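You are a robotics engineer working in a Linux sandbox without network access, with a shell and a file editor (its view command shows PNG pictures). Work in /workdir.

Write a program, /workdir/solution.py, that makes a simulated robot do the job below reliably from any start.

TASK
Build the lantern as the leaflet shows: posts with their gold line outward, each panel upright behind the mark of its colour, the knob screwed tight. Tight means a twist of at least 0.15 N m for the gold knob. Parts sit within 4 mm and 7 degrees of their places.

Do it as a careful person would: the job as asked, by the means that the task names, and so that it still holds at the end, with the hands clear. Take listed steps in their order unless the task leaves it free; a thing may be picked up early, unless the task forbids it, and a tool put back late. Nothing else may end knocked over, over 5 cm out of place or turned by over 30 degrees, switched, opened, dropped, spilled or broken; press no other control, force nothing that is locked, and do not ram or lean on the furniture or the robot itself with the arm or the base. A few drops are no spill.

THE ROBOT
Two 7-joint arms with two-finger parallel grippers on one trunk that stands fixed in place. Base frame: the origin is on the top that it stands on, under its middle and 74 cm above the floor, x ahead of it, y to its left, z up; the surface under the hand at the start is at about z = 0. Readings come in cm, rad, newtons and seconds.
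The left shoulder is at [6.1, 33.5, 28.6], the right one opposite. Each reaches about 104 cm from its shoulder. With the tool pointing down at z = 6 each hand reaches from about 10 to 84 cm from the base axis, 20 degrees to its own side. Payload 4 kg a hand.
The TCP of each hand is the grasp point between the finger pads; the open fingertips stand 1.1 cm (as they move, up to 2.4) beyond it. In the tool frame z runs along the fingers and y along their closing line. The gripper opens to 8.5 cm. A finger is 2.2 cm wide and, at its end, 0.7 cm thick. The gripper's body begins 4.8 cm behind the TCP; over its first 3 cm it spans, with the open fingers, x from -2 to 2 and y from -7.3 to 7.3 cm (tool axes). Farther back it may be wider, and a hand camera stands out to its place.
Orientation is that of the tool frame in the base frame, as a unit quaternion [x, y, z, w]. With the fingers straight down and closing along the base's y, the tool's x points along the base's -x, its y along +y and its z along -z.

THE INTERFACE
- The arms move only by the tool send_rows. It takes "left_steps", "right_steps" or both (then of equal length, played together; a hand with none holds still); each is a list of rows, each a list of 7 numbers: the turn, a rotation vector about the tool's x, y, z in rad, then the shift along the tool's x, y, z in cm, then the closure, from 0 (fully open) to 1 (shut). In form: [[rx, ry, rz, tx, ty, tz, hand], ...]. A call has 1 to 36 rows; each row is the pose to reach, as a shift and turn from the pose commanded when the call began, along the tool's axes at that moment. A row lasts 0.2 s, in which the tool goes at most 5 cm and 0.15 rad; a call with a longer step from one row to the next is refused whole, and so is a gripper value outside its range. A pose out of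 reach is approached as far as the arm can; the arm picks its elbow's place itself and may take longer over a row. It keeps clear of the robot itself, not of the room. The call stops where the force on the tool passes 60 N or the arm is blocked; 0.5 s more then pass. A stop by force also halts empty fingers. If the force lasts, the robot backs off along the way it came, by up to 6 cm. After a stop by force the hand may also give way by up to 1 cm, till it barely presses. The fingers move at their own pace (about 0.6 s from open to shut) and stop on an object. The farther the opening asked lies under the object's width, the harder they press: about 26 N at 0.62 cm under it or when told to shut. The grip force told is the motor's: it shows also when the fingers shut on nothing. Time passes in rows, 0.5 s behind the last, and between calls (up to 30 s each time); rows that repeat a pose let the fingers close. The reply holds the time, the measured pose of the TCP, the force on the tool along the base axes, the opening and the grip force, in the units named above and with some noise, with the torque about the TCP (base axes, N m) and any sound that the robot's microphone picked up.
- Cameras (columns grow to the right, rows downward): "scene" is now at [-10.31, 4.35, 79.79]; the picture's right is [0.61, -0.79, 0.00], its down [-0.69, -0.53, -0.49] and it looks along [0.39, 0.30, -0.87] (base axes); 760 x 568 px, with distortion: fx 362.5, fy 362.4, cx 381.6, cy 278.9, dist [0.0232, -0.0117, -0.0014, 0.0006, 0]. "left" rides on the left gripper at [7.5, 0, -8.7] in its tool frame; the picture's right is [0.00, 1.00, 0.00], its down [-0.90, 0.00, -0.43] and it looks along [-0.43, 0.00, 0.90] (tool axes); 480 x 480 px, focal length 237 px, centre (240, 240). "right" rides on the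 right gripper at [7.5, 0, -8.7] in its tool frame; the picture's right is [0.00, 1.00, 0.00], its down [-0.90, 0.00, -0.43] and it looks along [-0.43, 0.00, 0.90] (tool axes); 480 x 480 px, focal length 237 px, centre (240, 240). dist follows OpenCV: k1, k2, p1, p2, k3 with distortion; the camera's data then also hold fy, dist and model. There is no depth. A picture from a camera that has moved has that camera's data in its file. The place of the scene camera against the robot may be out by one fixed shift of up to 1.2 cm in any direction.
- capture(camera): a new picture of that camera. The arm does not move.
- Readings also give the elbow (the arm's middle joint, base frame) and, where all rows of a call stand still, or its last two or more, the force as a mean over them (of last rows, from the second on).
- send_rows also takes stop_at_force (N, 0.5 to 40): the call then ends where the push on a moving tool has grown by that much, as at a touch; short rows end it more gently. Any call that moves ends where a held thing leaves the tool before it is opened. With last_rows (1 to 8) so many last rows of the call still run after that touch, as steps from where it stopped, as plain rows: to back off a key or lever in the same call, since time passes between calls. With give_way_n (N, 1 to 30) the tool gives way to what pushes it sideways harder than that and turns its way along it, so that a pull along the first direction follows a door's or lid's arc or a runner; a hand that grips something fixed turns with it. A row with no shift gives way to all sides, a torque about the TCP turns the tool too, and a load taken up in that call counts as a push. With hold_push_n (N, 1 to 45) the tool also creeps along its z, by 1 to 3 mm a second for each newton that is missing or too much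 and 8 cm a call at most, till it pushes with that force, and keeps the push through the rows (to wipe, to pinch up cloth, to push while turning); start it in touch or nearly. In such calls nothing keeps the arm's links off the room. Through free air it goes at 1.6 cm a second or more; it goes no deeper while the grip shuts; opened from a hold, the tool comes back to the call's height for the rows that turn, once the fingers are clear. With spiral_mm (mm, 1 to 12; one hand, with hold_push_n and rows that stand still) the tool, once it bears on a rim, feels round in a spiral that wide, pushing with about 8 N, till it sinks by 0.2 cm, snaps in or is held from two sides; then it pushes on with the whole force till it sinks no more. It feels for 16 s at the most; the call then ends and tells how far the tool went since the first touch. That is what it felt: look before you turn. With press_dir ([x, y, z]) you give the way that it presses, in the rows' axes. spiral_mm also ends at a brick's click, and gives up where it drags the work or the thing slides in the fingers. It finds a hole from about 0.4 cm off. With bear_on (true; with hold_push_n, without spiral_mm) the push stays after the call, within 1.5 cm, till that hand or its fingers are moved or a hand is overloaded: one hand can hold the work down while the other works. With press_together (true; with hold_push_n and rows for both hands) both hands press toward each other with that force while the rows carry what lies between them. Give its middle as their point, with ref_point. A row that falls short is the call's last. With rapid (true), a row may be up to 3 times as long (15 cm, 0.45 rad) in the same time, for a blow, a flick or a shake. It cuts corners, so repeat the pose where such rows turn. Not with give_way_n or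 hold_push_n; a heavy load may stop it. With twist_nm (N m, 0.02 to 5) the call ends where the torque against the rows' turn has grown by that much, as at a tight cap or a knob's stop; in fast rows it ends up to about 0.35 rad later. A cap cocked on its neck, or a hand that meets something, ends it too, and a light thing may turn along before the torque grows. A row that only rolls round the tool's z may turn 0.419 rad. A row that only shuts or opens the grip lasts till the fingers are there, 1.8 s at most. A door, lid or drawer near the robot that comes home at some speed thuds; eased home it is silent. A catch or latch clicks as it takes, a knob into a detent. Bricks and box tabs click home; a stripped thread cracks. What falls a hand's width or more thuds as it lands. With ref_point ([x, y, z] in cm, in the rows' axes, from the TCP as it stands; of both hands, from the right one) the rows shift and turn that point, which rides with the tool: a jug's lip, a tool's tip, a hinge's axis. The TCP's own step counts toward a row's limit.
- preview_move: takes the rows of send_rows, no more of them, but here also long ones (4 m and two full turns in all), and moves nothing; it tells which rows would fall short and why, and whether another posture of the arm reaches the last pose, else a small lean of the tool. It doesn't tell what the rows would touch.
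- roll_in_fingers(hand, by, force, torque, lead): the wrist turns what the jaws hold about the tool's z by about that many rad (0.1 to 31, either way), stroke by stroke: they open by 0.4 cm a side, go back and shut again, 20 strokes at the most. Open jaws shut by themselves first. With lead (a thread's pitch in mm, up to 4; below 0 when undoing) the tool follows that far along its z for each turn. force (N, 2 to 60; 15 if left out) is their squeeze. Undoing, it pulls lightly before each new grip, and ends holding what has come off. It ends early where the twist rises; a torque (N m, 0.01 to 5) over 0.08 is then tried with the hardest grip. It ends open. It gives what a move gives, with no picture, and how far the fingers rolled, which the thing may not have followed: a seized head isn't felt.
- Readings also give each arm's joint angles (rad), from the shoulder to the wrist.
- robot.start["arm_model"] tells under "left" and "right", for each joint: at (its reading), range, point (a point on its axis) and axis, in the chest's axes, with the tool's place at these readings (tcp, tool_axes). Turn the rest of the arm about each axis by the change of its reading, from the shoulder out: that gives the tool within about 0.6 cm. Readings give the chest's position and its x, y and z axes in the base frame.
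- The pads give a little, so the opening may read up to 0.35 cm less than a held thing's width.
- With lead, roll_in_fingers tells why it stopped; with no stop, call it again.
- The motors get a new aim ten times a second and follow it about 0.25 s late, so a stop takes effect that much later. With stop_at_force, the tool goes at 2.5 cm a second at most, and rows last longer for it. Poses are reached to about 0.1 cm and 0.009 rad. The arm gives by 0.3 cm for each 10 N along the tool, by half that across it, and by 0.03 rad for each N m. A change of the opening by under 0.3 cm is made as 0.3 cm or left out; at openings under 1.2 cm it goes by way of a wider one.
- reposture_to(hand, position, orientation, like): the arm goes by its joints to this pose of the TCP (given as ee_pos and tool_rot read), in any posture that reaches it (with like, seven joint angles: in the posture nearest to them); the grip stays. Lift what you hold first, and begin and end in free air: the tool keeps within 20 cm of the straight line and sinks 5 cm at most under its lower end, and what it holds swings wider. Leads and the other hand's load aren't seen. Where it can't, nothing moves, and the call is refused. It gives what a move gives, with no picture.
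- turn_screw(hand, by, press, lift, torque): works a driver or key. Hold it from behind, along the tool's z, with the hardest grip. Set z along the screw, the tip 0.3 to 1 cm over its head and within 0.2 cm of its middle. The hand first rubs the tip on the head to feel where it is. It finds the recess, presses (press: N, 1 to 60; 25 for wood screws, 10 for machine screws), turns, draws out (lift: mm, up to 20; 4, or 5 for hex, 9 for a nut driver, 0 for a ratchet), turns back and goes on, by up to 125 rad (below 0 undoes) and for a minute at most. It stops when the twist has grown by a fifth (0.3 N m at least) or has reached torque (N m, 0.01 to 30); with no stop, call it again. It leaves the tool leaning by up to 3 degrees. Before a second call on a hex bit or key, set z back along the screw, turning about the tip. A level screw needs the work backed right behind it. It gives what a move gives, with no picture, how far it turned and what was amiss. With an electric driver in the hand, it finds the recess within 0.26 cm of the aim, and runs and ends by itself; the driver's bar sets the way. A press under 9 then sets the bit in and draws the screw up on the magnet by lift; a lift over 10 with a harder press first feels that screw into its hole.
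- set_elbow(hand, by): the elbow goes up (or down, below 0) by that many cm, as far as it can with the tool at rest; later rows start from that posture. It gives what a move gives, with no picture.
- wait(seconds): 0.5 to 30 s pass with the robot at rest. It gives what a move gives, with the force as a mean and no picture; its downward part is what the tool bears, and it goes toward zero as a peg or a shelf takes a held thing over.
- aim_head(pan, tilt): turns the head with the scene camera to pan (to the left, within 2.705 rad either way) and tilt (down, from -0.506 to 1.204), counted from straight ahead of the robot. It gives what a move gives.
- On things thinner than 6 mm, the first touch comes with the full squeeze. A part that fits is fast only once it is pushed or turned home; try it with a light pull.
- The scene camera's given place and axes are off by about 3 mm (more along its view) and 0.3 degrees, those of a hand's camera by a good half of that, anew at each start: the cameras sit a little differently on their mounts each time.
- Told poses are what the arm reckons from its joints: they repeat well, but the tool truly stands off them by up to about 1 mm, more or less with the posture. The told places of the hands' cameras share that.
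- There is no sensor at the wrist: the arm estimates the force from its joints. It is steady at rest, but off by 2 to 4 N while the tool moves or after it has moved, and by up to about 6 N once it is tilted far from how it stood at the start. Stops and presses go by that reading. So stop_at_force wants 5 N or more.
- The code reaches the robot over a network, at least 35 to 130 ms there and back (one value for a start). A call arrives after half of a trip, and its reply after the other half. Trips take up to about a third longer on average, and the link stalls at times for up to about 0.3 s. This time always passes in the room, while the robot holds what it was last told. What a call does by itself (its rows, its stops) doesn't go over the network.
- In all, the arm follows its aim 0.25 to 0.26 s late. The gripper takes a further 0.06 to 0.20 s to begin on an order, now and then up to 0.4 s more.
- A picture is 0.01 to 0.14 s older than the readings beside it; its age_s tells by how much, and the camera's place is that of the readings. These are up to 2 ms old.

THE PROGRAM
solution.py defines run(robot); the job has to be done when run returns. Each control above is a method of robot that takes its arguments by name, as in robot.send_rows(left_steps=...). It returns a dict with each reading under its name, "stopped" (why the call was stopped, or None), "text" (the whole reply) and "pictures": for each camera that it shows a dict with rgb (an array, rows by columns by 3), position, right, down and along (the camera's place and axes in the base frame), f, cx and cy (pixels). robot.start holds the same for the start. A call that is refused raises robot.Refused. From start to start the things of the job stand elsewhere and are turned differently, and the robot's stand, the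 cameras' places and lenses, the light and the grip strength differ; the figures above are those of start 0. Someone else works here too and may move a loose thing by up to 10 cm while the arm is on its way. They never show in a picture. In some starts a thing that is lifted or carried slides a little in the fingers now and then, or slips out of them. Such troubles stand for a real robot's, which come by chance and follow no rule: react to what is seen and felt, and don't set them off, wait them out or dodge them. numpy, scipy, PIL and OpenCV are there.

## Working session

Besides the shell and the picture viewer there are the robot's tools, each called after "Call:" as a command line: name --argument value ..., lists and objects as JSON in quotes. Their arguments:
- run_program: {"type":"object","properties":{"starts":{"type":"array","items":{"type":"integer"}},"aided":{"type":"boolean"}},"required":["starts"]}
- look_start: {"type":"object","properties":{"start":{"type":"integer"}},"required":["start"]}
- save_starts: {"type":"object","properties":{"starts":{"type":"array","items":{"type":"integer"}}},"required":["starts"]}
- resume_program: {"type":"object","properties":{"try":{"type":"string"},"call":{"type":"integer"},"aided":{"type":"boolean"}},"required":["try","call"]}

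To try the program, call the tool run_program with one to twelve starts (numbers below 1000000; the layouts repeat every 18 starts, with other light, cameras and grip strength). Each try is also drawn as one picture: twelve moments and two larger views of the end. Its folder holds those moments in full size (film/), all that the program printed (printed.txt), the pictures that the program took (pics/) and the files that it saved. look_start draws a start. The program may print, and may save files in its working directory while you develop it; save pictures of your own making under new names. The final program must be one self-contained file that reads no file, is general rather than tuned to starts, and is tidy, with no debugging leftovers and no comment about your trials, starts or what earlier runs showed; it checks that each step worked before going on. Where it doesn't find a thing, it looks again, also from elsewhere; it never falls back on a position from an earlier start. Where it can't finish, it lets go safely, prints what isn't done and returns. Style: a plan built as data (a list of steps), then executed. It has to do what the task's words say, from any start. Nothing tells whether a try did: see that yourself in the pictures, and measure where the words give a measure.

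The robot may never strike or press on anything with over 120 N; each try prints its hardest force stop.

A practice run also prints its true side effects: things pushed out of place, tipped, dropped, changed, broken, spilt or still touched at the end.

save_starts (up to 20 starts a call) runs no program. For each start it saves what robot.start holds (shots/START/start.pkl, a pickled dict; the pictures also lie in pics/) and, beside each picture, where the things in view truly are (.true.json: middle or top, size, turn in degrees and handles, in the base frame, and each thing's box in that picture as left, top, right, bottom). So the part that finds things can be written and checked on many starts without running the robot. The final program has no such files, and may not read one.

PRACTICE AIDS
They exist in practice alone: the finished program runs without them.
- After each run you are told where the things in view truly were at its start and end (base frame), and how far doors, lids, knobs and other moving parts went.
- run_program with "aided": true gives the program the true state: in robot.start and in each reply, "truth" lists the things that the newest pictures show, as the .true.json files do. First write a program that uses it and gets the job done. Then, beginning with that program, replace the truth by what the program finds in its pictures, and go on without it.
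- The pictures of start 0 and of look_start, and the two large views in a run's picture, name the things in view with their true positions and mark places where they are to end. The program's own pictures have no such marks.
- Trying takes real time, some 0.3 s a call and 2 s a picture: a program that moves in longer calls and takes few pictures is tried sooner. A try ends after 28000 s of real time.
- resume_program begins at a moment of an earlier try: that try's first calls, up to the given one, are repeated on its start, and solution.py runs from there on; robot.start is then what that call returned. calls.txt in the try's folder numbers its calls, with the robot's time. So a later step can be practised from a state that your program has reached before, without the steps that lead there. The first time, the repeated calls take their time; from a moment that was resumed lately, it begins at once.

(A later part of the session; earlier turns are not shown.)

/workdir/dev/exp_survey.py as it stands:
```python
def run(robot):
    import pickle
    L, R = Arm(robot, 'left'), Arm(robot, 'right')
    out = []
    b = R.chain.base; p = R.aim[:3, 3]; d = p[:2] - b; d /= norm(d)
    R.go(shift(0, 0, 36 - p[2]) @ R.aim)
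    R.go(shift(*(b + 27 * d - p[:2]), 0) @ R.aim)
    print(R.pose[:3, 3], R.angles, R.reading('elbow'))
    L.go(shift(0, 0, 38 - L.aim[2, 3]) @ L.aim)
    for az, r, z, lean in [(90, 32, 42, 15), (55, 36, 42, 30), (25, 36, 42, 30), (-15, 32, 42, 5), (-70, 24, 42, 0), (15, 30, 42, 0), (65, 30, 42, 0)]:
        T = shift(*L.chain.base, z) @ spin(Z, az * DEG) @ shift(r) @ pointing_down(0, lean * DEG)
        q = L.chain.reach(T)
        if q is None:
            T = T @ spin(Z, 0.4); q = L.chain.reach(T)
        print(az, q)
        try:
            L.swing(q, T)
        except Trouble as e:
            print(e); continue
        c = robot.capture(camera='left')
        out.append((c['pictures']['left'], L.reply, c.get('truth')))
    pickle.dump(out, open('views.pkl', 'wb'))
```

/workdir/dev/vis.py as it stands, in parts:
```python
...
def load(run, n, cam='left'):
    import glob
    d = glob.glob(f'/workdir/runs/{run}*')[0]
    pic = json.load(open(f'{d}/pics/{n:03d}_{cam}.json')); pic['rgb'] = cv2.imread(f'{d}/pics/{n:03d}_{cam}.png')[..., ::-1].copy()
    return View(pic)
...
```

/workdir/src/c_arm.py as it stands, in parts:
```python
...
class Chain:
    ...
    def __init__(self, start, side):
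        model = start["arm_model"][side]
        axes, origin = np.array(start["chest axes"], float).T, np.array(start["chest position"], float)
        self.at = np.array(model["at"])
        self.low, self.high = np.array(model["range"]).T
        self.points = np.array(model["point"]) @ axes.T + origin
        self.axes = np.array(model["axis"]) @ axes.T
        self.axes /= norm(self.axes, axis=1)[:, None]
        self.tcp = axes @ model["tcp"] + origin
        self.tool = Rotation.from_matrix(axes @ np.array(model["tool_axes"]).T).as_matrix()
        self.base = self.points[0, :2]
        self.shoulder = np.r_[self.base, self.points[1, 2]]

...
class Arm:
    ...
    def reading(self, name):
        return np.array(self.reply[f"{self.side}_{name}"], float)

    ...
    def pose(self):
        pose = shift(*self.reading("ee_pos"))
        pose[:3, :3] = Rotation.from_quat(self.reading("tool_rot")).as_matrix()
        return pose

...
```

View /workdir/dev/a.png

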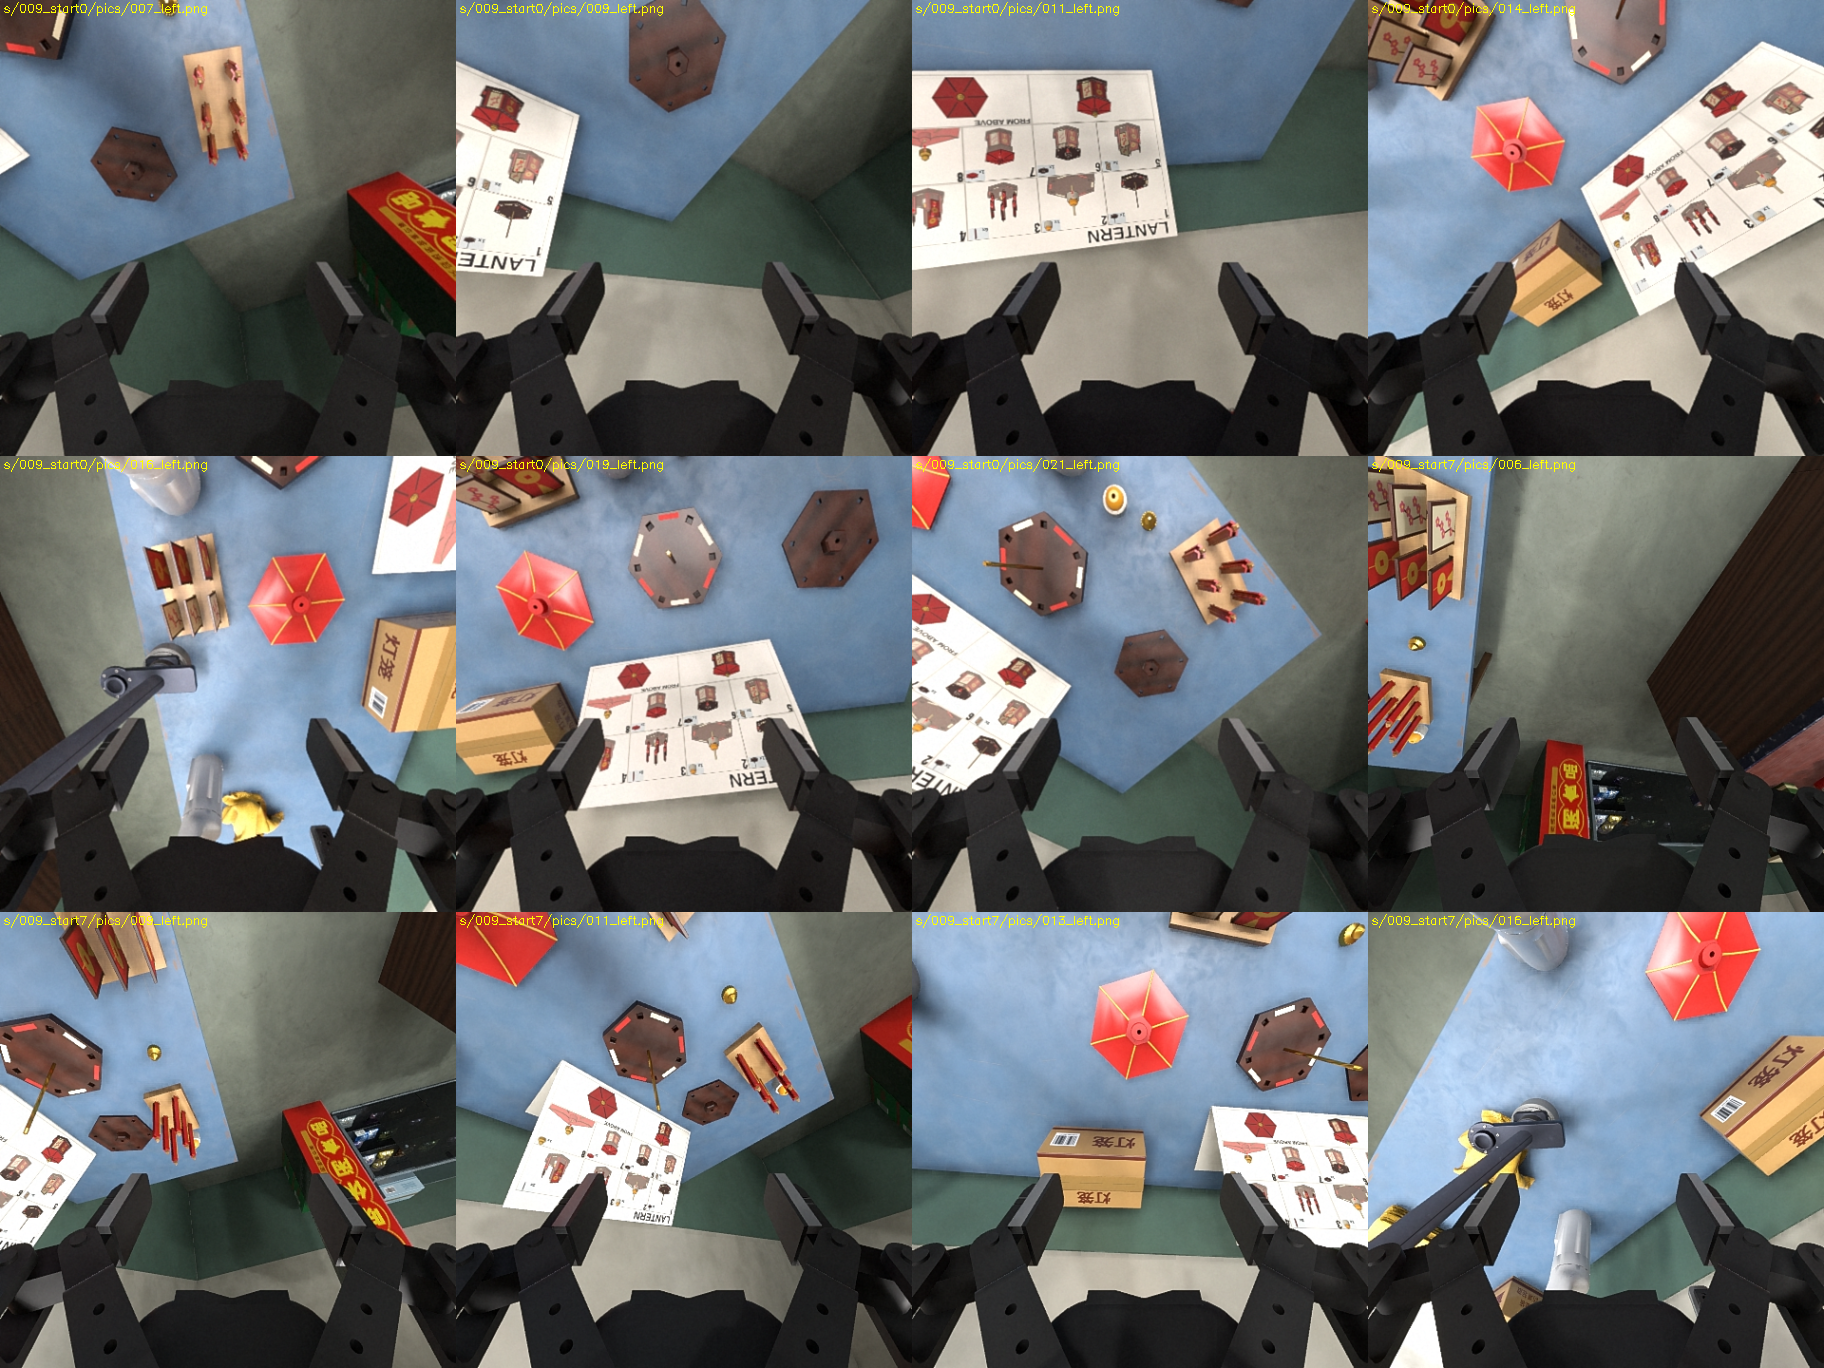

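```bash
cd /workdir; python - <<'E'
s=open('dev/exp_survey.py').read()
import re
s=re.sub(r"in \[\(90.*\]:", "in [(100, 30, 42, 0), (65, 30, 42, 0), (55, 36, 42, 30), (25, 36, 42, 30), (20, 30, 42, 0), (-25, 30, 42, 0), (-70, 24, 42, 0)]:", s)
s=s.replace("        print(az, q)\n","").replace("    print(R.pose[:3, 3], R.angles, R.reading('elbow'))\n","")
open('dev/exp_survey.py','w').write(s)
import pickle,numpy as np
v=pickle.load(open('/workdir/runs/009_start0/views.pkl','rb'))[4][0]
p=pickle.load(open('shots/0/start.pkl','rb'))['pictures']['scene']
def ray(p,uv): return np.array(p['position']),np.array(p['along'])+np.array(p['right'])*(uv[0]-p['cx'])/p['f']+np.array(p['down'])*(uv[1]-p['cy'])/p['f']
for a,b in [((412,487),(121,239)),((460,410),(200,235)),((440,440),(160,241)),((447,567),(0,345))]:
    o1,d1=ray(p,a);o2,d2=ray(v,b)
    t=np.linalg.lstsq(np.c_[d1,-d2],o2-o1,rcond=None)[0]; print(o1+d1*t[0],o2+d2*t[1])
E
cat src/a_geometry.py src/c_arm.py dev/exp_survey.py > solution.py
```

```text
[-7.91853171 -0.11641019 10.98441781] [-8.24616485  0.41346214 10.93863444]
[ 7.09412512 -0.04196787 11.59405627] [ 6.53707537  0.63824562 11.40808569]
[ 0.40199899  0.25896513 13.80532736] [-0.04673772  0.88521409 13.69365182]
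[-12.38812136  -5.88685614  31.72634693] [-14.04831936  -3.17044959  31.21957376]
```

Call:
run_program --starts '[0,1,2,3,4,5,6,7,8]' --aided true

```text
start 0: the program ran to its end; ended at 27 s after 17 calls; force stops 0; side effects: none; picture: runs/010_start0/film.png
truly, at the start (base frame, cm): lantern foot middle [24.7, 40.3, 9.9], turned 29.0 degrees; lantern lamp middle [7.3, 44.2, 2.4], turned -159.0 degrees; lantern post middle [2.8, 71.4, 7.6], turned 165.0 degrees; red lantern panel middle [2.8, 19.5, 6.0], turned -82.0 degrees; lantern post middle [1.4, 66.1, 7.6], turned 165.0 degrees; cream lantern panel middle [3.9, 11.2, 6.0], turned -82.0 degrees; lantern post middle [0.0, 60.8, 7.6], turned 165.0 degrees; red lantern panel middle [6.8, 20.0, 6.0], turned -82.0 degrees; lantern post middle [7.7, 70.2, 7.6], turned 165.0 degrees; cream lantern panel middle [7.9, 11.7, 6.0], turned -82.0 degrees; lantern post middle [6.3, 64.8, 7.6], turned 165.0 degrees; red lantern panel middle [10.7, 20.6, 6.0], turned -82.0 degrees; lantern post middle [4.9, 59.5, 7.6], turned 165.0 degrees; cream lantern panel middle [11.9, 12.2, 6.0], turned -82.0 degrees; lantern crown middle [25.6, 69.9, 1.4], turned 143.0 degrees; lantern roof middle [28.6, 12.2, 2.3], turned 1.0 degrees
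truly, at the end (base frame, cm): lantern foot middle [24.7, 40.3, 9.9], turned 29.0 degrees; lantern post middle [2.8, 71.4, 7.6], turned 165.0 degrees; red lantern panel middle [2.8, 19.5, 6.0], turned -82.0 degrees; lantern post middle [1.4, 66.1, 7.6], turned 165.0 degrees; cream lantern panel middle [3.9, 11.2, 6.0], turned -82.0 degrees; lantern post middle [0.0, 60.8, 7.6], turned 165.0 degrees; red lantern panel middle [6.8, 20.0, 6.0], turned -82.0 degrees; lantern post middle [7.7, 70.2, 7.6], turned 165.0 degrees; cream lantern panel middle [7.9, 11.7, 6.0], turned -82.0 degrees; lantern post middle [6.3, 64.8, 7.6], turned 165.0 degrees; red lantern panel middle [10.7, 20.6, 6.0], turned -82.0 degrees; lantern post middle [4.9, 59.5, 7.6], turned 165.0 degrees; cream lantern panel middle [11.9, 12.2, 6.0], turned -82.0 degrees; lantern crown middle [25.6, 69.9, 1.4], turned 143.0 degrees; lantern roof middle [28.6, 12.2, 2.3], turned 1.0 degrees; gold knob middle [5.3, 50.3, 1.7], turned -93.0 degrees

start 1: the program ran to its end; ended at 26 s after 17 calls; force stops 0; side effects: none; picture: runs/010_start1/film.png
truly, at the start (base frame, cm): lantern foot middle [47.2, 51.0, 9.9], turned 131.0 degrees; lantern lamp middle [56.7, 39.3, 2.4], turned 118.0 degrees; lantern post middle [56.0, 83.3, 7.6], turned 126.0 degrees; red lantern panel middle [25.5, 51.9, 6.0], turned -140.0 degrees; lantern post middle [51.6, 80.0, 7.6], turned 126.0 degrees; cream lantern panel middle [19.0, 46.5, 6.0], turned -140.0 degrees; lantern post middle [47.1, 76.8, 7.6], turned 126.0 degrees; red lantern panel middle [28.0, 48.8, 6.0], turned -140.0 degrees; lantern post middle [58.9, 79.2, 7.6], turned 126.0 degrees; cream lantern panel middle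 [21.6, 43.4, 6.0], turned -140.0 degrees; lantern post middle [54.5, 76.0, 7.6], turned 126.0 degrees; red lantern panel middle [30.6, 45.8, 6.0], turned -140.0 degrees; lantern post middle [50.0, 72.8, 7.6], turned 126.0 degrees; cream lantern panel middle [24.2, 40.4, 6.0], turned -140.0 degrees; lantern crown middle [65.8, 62.8, 1.4], turned -154.0 degrees; lantern roof middle [37.8, 29.0, 2.3], turned -142.0 degrees
truly, at the end (base frame, cm): lantern foot middle [47.2, 51.0, 9.9], turned 131.0 degrees; lantern lamp middle [56.7, 39.3, 2.4], turned 118.0 degrees; lantern post middle [56.0, 83.3, 7.6], turned 126.0 degrees; red lantern panel middle [25.5, 51.9, 6.0], turned -140.0 degrees; lantern post middle [51.6, 80.0, 7.6], turned 126.0 degrees; lantern post middle [47.1, 76.8, 7.6], turned 126.0 degrees; red lantern panel middle [28.0, 48.8, 6.0], turned -140.0 degrees; lantern post middle [58.9, 79.2, 7.6], turned 126.0 degrees; cream lantern panel middle [21.6, 43.4, 6.0], turned -140.0 degrees; lantern post middle [54.5, 76.0, 7.6], turned 126.0 degrees; red lantern panel middle [30.6, 45.8, 6.0], turned -140.0 degrees; lantern post middle [50.0, 72.8, 7.6], turned 126.0 degrees; cream lantern panel middle [24.2, 40.4, 6.0], turned -140.0 degrees; lantern crown middle [65.8, 62.8, 1.4], turned -154.0 degrees; lantern roof middle [37.8, 29.0, 2.3], turned -142.0 degrees; gold knob middle [36.1, 62.4, 1.3], turned 123.0 degrees

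start 2: the program ran to its end; ended at 26 s after 17 calls; force stops 0; side effects: none; picture: runs/010_start2/film.png
truly, at the start (base frame, cm): lantern foot middle [54.1, 48.0, 9.9], turned 44.0 degrees; lantern lamp middle [40.2, 50.8, 2.4], turned -42.0 degrees; lantern post middle [53.3, 82.7, 7.6], turned 139.0 degrees; red lantern panel middle [23.9, 47.3, 6.0], turned -126.0 degrees; lantern post middle [49.7, 78.5, 7.6], turned 139.0 degrees; cream lantern panel middle [19.0, 40.5, 6.0], turned -126.0 degrees; lantern post middle [46.0, 74.4, 7.6], turned 139.0 degrees; red lantern panel middle [27.2, 44.9, 6.0], turned -126.0 degrees; lantern post middle [57.1, 79.4, 7.6], turned 139.0 degrees; cream lantern panel middle [22.2, 38.1, 6.0], turned -126.0 degrees; lantern post middle [53.4, 75.2, 7.6], turned 139.0 degrees; red lantern panel middle [30.4, 42.6, 6.0], turned -126.0 degrees; lantern post middle [49.8, 71.1, 7.6], turned 139.0 degrees; cream lantern panel middle [25.5, 35.8, 6.0], turned -126.0 degrees; lantern crown middle [65.2, 67.3, 1.4], turned -122.0 degrees; lantern roof middle [41.9, 30.8, 2.3], turned 134.0 degrees
truly, at the end (base frame, cm): lantern foot middle [54.1, 48.0, 9.9], turned 44.0 degrees; lantern lamp middle [40.2, 50.8, 2.4], turned -42.0 degrees; lantern post middle [53.3, 82.7, 7.6], turned 139.0 degrees; red lantern panel middle [23.9, 47.3, 6.0], turned -126.0 degrees; lantern post middle [49.7, 78.5, 7.6], turned 139.0 degrees; cream lantern panel middle [19.0, 40.5, 6.0], turned -126.0 degrees; lantern post middle [46.0, 74.4, 7.6], turned 139.0 degrees; red lantern panel middle [27.2, 44.9, 6.0], turned -126.0 degrees; lantern post middle [57.1, 79.4, 7.6], turned 139.0 degrees; cream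 lantern panel middle [22.2, 38.1, 6.0], turned -126.0 degrees; lantern post middle [53.4, 75.2, 7.6], turned 139.0 degrees; red lantern panel middle [30.4, 42.6, 6.0], turned -126.0 degrees; lantern post middle [49.8, 71.1, 7.6], turned 139.0 degrees; cream lantern panel middle [25.5, 35.8, 6.0], turned -126.0 degrees; lantern crown middle [65.2, 67.3, 1.4], turned -122.0 degrees; lantern roof middle [41.9, 30.8, 2.3], turned 134.0 degrees

start 3: the program ran to its end; ended at 26 s after 17 calls; force stops 0; side effects: none; picture: runs/010_start3/film.png
truly, at the start (base frame, cm): lantern foot middle [52.1, 47.7, 9.9], turned 53.0 degrees; lantern lamp middle [58.9, 62.2, 2.4], turned 121.0 degrees; lantern post middle [57.7, 83.1, 7.6], turned 132.0 degrees; red lantern panel middle [25.3, 55.4, 6.0], turned -130.0 degrees; lantern post middle [53.6, 79.4, 7.6], turned 132.0 degrees; cream lantern panel middle [19.9, 48.9, 6.0], turned -130.0 degrees; lantern post middle [49.5, 75.7, 7.6], turned 132.0 degrees; red lantern panel middle [28.4, 52.8, 6.0], turned -130.0 degrees; lantern post middle [61.0, 79.4, 7.6], turned 132.0 degrees; cream lantern panel middle [23.0, 46.4, 6.0], turned -130.0 degrees; lantern post middle [57.0, 75.7, 7.6], turned 132.0 degrees; red lantern panel middle [31.4, 50.2, 6.0], turned -130.0 degrees; lantern post middle [52.9, 72.0, 7.6], turned 132.0 degrees; cream lantern panel middle [26.0, 43.8, 6.0], turned -130.0 degrees; lantern crown middle [71.6, 71.4, 1.4], turned -126.0 degrees; lantern roof middle [29.4, 28.9, 2.3], turned -133.0 degrees
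truly, at the end (base frame, cm): lantern foot middle [52.1, 47.7, 9.9], turned 53.0 degrees; lantern lamp middle [58.9, 62.2, 2.4], turned 121.0 degrees; lantern post middle [57.7, 83.1, 7.6], turned 132.0 degrees; lantern post middle [53.6, 79.4, 7.6], turned 132.0 degrees; lantern post middle [49.5, 75.7, 7.6], turned 132.0 degrees; red lantern panel middle [28.4, 52.8, 6.0], turned -130.0 degrees; lantern post middle [61.0, 79.4, 7.6], turned 132.0 degrees; cream lantern panel middle [23.0, 46.4, 6.0], turned -130.0 degrees; lantern post middle [57.0, 75.7, 7.6], turned 132.0 degrees; red lantern panel middle [31.4, 50.2, 6.0], turned -130.0 degrees; lantern post middle [52.9, 72.0, 7.6], turned 132.0 degrees; cream lantern panel middle [26.0, 43.8, 6.0], turned -130.0 degrees; lantern crown middle [71.6, 71.4, 1.4], turned -126.0 degrees; lantern roof middle [29.4, 28.9, 2.3], turned -133.0 degrees; gold knob middle [38.4, 57.9, 1.7], turned -137.0 degrees; lantern carton middle [43.7, -4.8, 6.0], turned -132.0 degrees

start 4: the program ran to its end; ended at 25 s after 17 calls; force stops 0; side effects: none; picture: runs/010_start4/film.png
truly, at the start (base frame, cm): lantern foot middle [52.7, 44.1, 9.9], turned -147.0 degrees; lantern lamp middle [38.8, 52.9, 2.4], turned -73.0 degrees; lantern post middle [54.7, 78.0, 7.6], turned 126.0 degrees; red lantern panel middle [25.0, 49.6, 6.0], turned -141.0 degrees; lantern post middle [50.2, 74.8, 7.6], turned 126.0 degrees; cream lantern panel middle [18.5, 44.3, 6.0], turned -141.0 degrees; lantern post middle [45.8, 71.5, 7.6], turned 126.0 degrees; red lantern panel middle [27.5, 46.5, 6.0], turned -141.0 degrees; lantern post middle [57.6, 74.0, 7.6], turned 126.0 degrees; cream lantern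 panel middle [21.0, 41.2, 6.0], turned -141.0 degrees; lantern post middle [53.2, 70.7, 7.6], turned 126.0 degrees; red lantern panel middle [30.0, 43.4, 6.0], turned -141.0 degrees; lantern post middle [48.8, 67.5, 7.6], turned 126.0 degrees; cream lantern panel middle [23.5, 38.1, 6.0], turned -141.0 degrees; lantern crown middle [67.5, 64.7, 1.4], turned -142.0 degrees; lantern roof middle [35.9, 27.8, 2.3], turned -141.0 degrees
truly, at the end (base frame, cm): lantern foot middle [52.7, 44.1, 9.9], turned -147.0 degrees; lantern lamp middle [38.8, 52.9, 2.4], turned -73.0 degrees; lantern post middle [54.7, 78.0, 7.6], turned 126.0 degrees; red lantern panel middle [25.0, 49.6, 6.0], turned -141.0 degrees; lantern post middle [50.2, 74.8, 7.6], turned 126.0 degrees; lantern post middle [45.8, 71.5, 7.6], turned 126.0 degrees; red lantern panel middle [27.5, 46.5, 6.0], turned -141.0 degrees; lantern post middle [57.6, 74.0, 7.6], turned 126.0 degrees; cream lantern panel middle [21.0, 41.2, 6.0], turned -141.0 degrees; lantern post middle [53.2, 70.7, 7.6], turned 126.0 degrees; red lantern panel middle [30.0, 43.4, 6.0], turned -141.0 degrees; lantern post middle [48.8, 67.5, 7.6], turned 126.0 degrees; cream lantern panel middle [23.5, 38.1, 6.0], turned -141.0 degrees; lantern crown middle [67.5, 64.7, 1.4], turned -142.0 degrees; lantern roof middle [35.9, 27.8, 2.3], turned -141.0 degrees; gold knob middle [39.6, 62.8, 1.3], turned 136.0 degrees

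start 5: the program ran to its end; ended at 25 s after 17 calls; force stops 0; side effects: none; picture: runs/010_start5/film.png
truly, at the start (base frame, cm): lantern foot middle [62.1, 51.7, 9.9], turned -39.0 degrees; lantern lamp middle [49.8, 62.7, 2.4], turned -144.0 degrees; lantern post middle [61.0, 84.0, 7.6], turned 134.0 degrees; red lantern panel middle [30.9, 53.4, 6.0], turned -158.0 degrees; lantern post middle [57.1, 80.2, 7.6], turned 134.0 degrees; cream lantern panel middle [23.1, 50.3, 6.0], turned -158.0 degrees; lantern post middle [53.1, 76.4, 7.6], turned 134.0 degrees; red lantern panel middle [32.4, 49.6, 6.0], turned -158.0 degrees; lantern post middle [64.5, 80.4, 7.6], turned 134.0 degrees; cream lantern panel middle [24.5, 46.5, 6.0], turned -158.0 degrees; lantern post middle [60.5, 76.6, 7.6], turned 134.0 degrees; red lantern panel middle [33.8, 45.9, 6.0], turned -158.0 degrees; lantern post middle [56.6, 72.8, 7.6], turned 134.0 degrees; cream lantern panel middle [26.0, 42.8, 6.0], turned -158.0 degrees; lantern crown middle [73.6, 71.4, 1.4], turned -127.0 degrees; lantern roof middle [40.9, 31.2, 2.3], turned 47.0 degrees
truly, at the end (base frame, cm): lantern foot middle [62.1, 51.7, 9.9], turned -39.0 degrees; lantern lamp middle [49.8, 62.7, 2.4], turned -144.0 degrees; lantern post middle [61.0, 84.0, 7.6], turned 134.0 degrees; red lantern panel middle [30.9, 53.4, 6.0], turned -158.0 degrees; lantern post middle [57.1, 80.2, 7.6], turned 134.0 degrees; cream lantern panel middle [23.1, 50.3, 6.0], turned -158.0 degrees; lantern post middle [53.1, 76.4, 7.6], turned 134.0 degrees; red lantern panel middle [32.4, 49.6, 6.0], turned -158.0 degrees; lantern post middle [64.5, 80.4, 7.6], turned 134.0 degrees; cream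 lantern panel middle [24.5, 46.5, 6.0], turned -158.0 degrees; lantern post middle [60.5, 76.6, 7.6], turned 134.0 degrees; red lantern panel middle [33.8, 45.9, 6.0], turned -158.0 degrees; lantern post middle [56.6, 72.8, 7.6], turned 134.0 degrees; cream lantern panel middle [26.0, 42.8, 6.0], turned -158.0 degrees; lantern crown middle [73.6, 71.4, 1.4], turned -127.0 degrees; lantern roof middle [40.9, 31.2, 2.3], turned 47.0 degrees

start 6: the program ran to its end; ended at 25 s after 17 calls; force stops 0; side effects: none; picture: runs/010_start6/film.png
truly, at the start (base frame, cm): lantern foot middle [53.4, 48.0, 9.9], turned 1.0 degrees; lantern lamp middle [37.7, 60.4, 2.4], turned -148.0 degrees; lantern post middle [58.9, 84.7, 7.6], turned 122.0 degrees; red lantern panel middle [24.7, 48.7, 6.0], turned -142.0 degrees; lantern post middle [54.2, 81.8, 7.6], turned 122.0 degrees; cream lantern panel middle [18.0, 43.5, 6.0], turned -142.0 degrees; lantern post middle [49.6, 78.8, 7.6], turned 122.0 degrees; red lantern panel middle [27.1, 45.5, 6.0], turned -142.0 degrees; lantern post middle [61.6, 80.5, 7.6], turned 122.0 degrees; cream lantern panel middle [20.5, 40.4, 6.0], turned -142.0 degrees; lantern post middle [56.9, 77.5, 7.6], turned 122.0 degrees; red lantern panel middle [29.6, 42.3, 6.0], turned -142.0 degrees; lantern post middle [52.2, 74.6, 7.6], turned 122.0 degrees; cream lantern panel middle [22.9, 37.2, 6.0], turned -142.0 degrees; lantern crown middle [76.4, 64.5, 1.4], turned -131.0 degrees; lantern roof middle [37.7, 22.1, 2.3], turned 43.0 degrees
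truly, at the end (base frame, cm): lantern foot middle [53.4, 48.0, 9.9], turned 1.0 degrees; lantern lamp middle [37.7, 60.4, 2.4], turned -148.0 degrees; lantern post middle [58.9, 84.7, 7.6], turned 122.0 degrees; red lantern panel middle [24.7, 48.7, 6.0], turned -142.0 degrees; lantern post middle [54.2, 81.8, 7.6], turned 122.0 degrees; lantern post middle [49.6, 78.8, 7.6], turned 122.0 degrees; red lantern panel middle [27.1, 45.5, 6.0], turned -142.0 degrees; lantern post middle [61.6, 80.5, 7.6], turned 122.0 degrees; cream lantern panel middle [20.5, 40.4, 6.0], turned -142.0 degrees; lantern post middle [56.9, 77.5, 7.6], turned 122.0 degrees; red lantern panel middle [29.6, 42.3, 6.0], turned -142.0 degrees; lantern post middle [52.2, 74.6, 7.6], turned 122.0 degrees; cream lantern panel middle [22.9, 37.2, 6.0], turned -142.0 degrees; lantern crown middle [76.4, 64.5, 1.4], turned -131.0 degrees; lantern roof middle [37.7, 22.1, 2.3], turned 43.0 degrees; gold knob middle [31.4, 55.8, 1.3], turned -163.0 degrees

start 7: the program ran to its end; ended at 24 s after 17 calls; force stops 0; side effects: none; picture: runs/010_start7/film.png
truly, at the start (base frame, cm): lantern foot middle [55.2, 49.8, 9.9], turned 70.0 degrees; lantern lamp middle [67.5, 87.1, 2.4], turned 173.0 degrees; lantern post middle [61.4, 82.3, 7.6], turned 136.0 degrees; red lantern panel middle [27.2, 57.8, 6.0], turned -136.0 degrees; lantern post middle [57.5, 78.4, 7.6], turned 136.0 degrees; cream lantern panel middle [21.2, 52.0, 6.0], turned -136.0 degrees; lantern post middle [53.7, 74.4, 7.6], turned 136.0 degrees; red lantern panel middle [30.0, 55.0, 6.0], turned -136.0 degrees; lantern post middle [64.9, 78.8, 7.6], turned 136.0 degrees; cream lantern panel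 middle [24.0, 49.1, 6.0], turned -136.0 degrees; lantern post middle [61.1, 74.9, 7.6], turned 136.0 degrees; red lantern panel middle [32.8, 52.1, 6.0], turned -136.0 degrees; lantern post middle [57.3, 70.9, 7.6], turned 136.0 degrees; cream lantern panel middle [26.8, 46.2, 6.0], turned -136.0 degrees; lantern crown middle [74.1, 67.4, 1.4], turned -126.0 degrees; lantern roof middle [34.1, 28.4, 2.3], turned -53.0 degrees
truly, at the end (base frame, cm): lantern foot middle [55.2, 49.8, 9.9], turned 70.0 degrees; lantern lamp middle [67.5, 87.1, 2.4], turned 173.0 degrees; lantern post middle [61.4, 82.3, 7.6], turned 136.0 degrees; lantern post middle [57.5, 78.4, 7.6], turned 136.0 degrees; lantern post middle [53.7, 74.4, 7.6], turned 136.0 degrees; red lantern panel middle [30.0, 55.0, 6.0], turned -136.0 degrees; lantern post middle [64.9, 78.8, 7.6], turned 136.0 degrees; cream lantern panel middle [24.0, 49.1, 6.0], turned -136.0 degrees; lantern post middle [61.1, 74.9, 7.6], turned 136.0 degrees; red lantern panel middle [32.8, 52.1, 6.0], turned -136.0 degrees; lantern post middle [57.3, 70.9, 7.6], turned 136.0 degrees; cream lantern panel middle [26.8, 46.2, 6.0], turned -136.0 degrees; lantern crown middle [74.1, 67.4, 1.4], turned -126.0 degrees; lantern roof middle [34.1, 28.4, 2.3], turned -53.0 degrees; gold knob middle [44.8, 65.8, 1.7], turned -103.0 degrees; lantern carton middle [50.8, 2.3, 6.0], turned -132.0 degrees

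start 8: the program ran to its end; ended at 26 s after 17 calls; force stops 0; side effects: none; picture: runs/010_start8/film.png
truly, at the start (base frame, cm): lantern foot middle [53.3, 53.6, 9.9], turned -46.0 degrees; lantern lamp middle [40.7, 66.3, 2.4], turned 84.0 degrees; lantern post middle [53.2, 82.3, 7.6], turned 143.0 degrees; red lantern panel middle [27.6, 53.9, 6.0], turned -145.0 degrees; lantern post middle [49.9, 77.9, 7.6], turned 143.0 degrees; cream lantern panel middle [20.7, 49.2, 6.0], turned -145.0 degrees; lantern post middle [46.6, 73.5, 7.6], turned 143.0 degrees; red lantern panel middle [29.9, 50.7, 6.0], turned -145.0 degrees; lantern post middle [57.2, 79.3, 7.6], turned 143.0 degrees; cream lantern panel middle [23.0, 45.9, 6.0], turned -145.0 degrees; lantern post middle [53.9, 74.9, 7.6], turned 143.0 degrees; red lantern panel middle [32.2, 47.4, 6.0], turned -145.0 degrees; lantern post middle [50.6, 70.5, 7.6], turned 143.0 degrees; cream lantern panel middle [25.2, 42.6, 6.0], turned -145.0 degrees; lantern crown middle [80.5, 62.6, 1.4], turned -44.0 degrees; lantern roof middle [36.3, 27.0, 2.3], turned -46.0 degrees
truly, at the end (base frame, cm): lantern foot middle [53.3, 53.6, 9.9], turned -46.0 degrees; lantern lamp middle [40.7, 66.3, 2.4], turned 84.0 degrees; lantern post middle [53.2, 82.3, 7.6], turned 143.0 degrees; red lantern panel middle [27.6, 53.9, 6.0], turned -145.0 degrees; lantern post middle [49.9, 77.9, 7.6], turned 143.0 degrees; lantern post middle [46.6, 73.5, 7.6], turned 143.0 degrees; red lantern panel middle [29.9, 50.7, 6.0], turned -145.0 degrees; lantern post middle [57.2, 79.3, 7.6], turned 143.0 degrees; cream lantern panel middle [23.0, 45.9, 6.0], turned -145.0 degrees; lantern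 post middle [53.9, 74.9, 7.6], turned 143.0 degrees; red lantern panel middle [32.2, 47.4, 6.0], turned -145.0 degrees; lantern post middle [50.6, 70.5, 7.6], turned 143.0 degrees; cream lantern panel middle [25.2, 42.6, 6.0], turned -145.0 degrees; lantern crown middle [80.5, 62.6, 1.4], turned -44.0 degrees; lantern roof middle [36.3, 27.0, 2.3], turned -46.0 degrees; gold knob middle [37.0, 60.1, 1.7], turned -147.0 degrees
```

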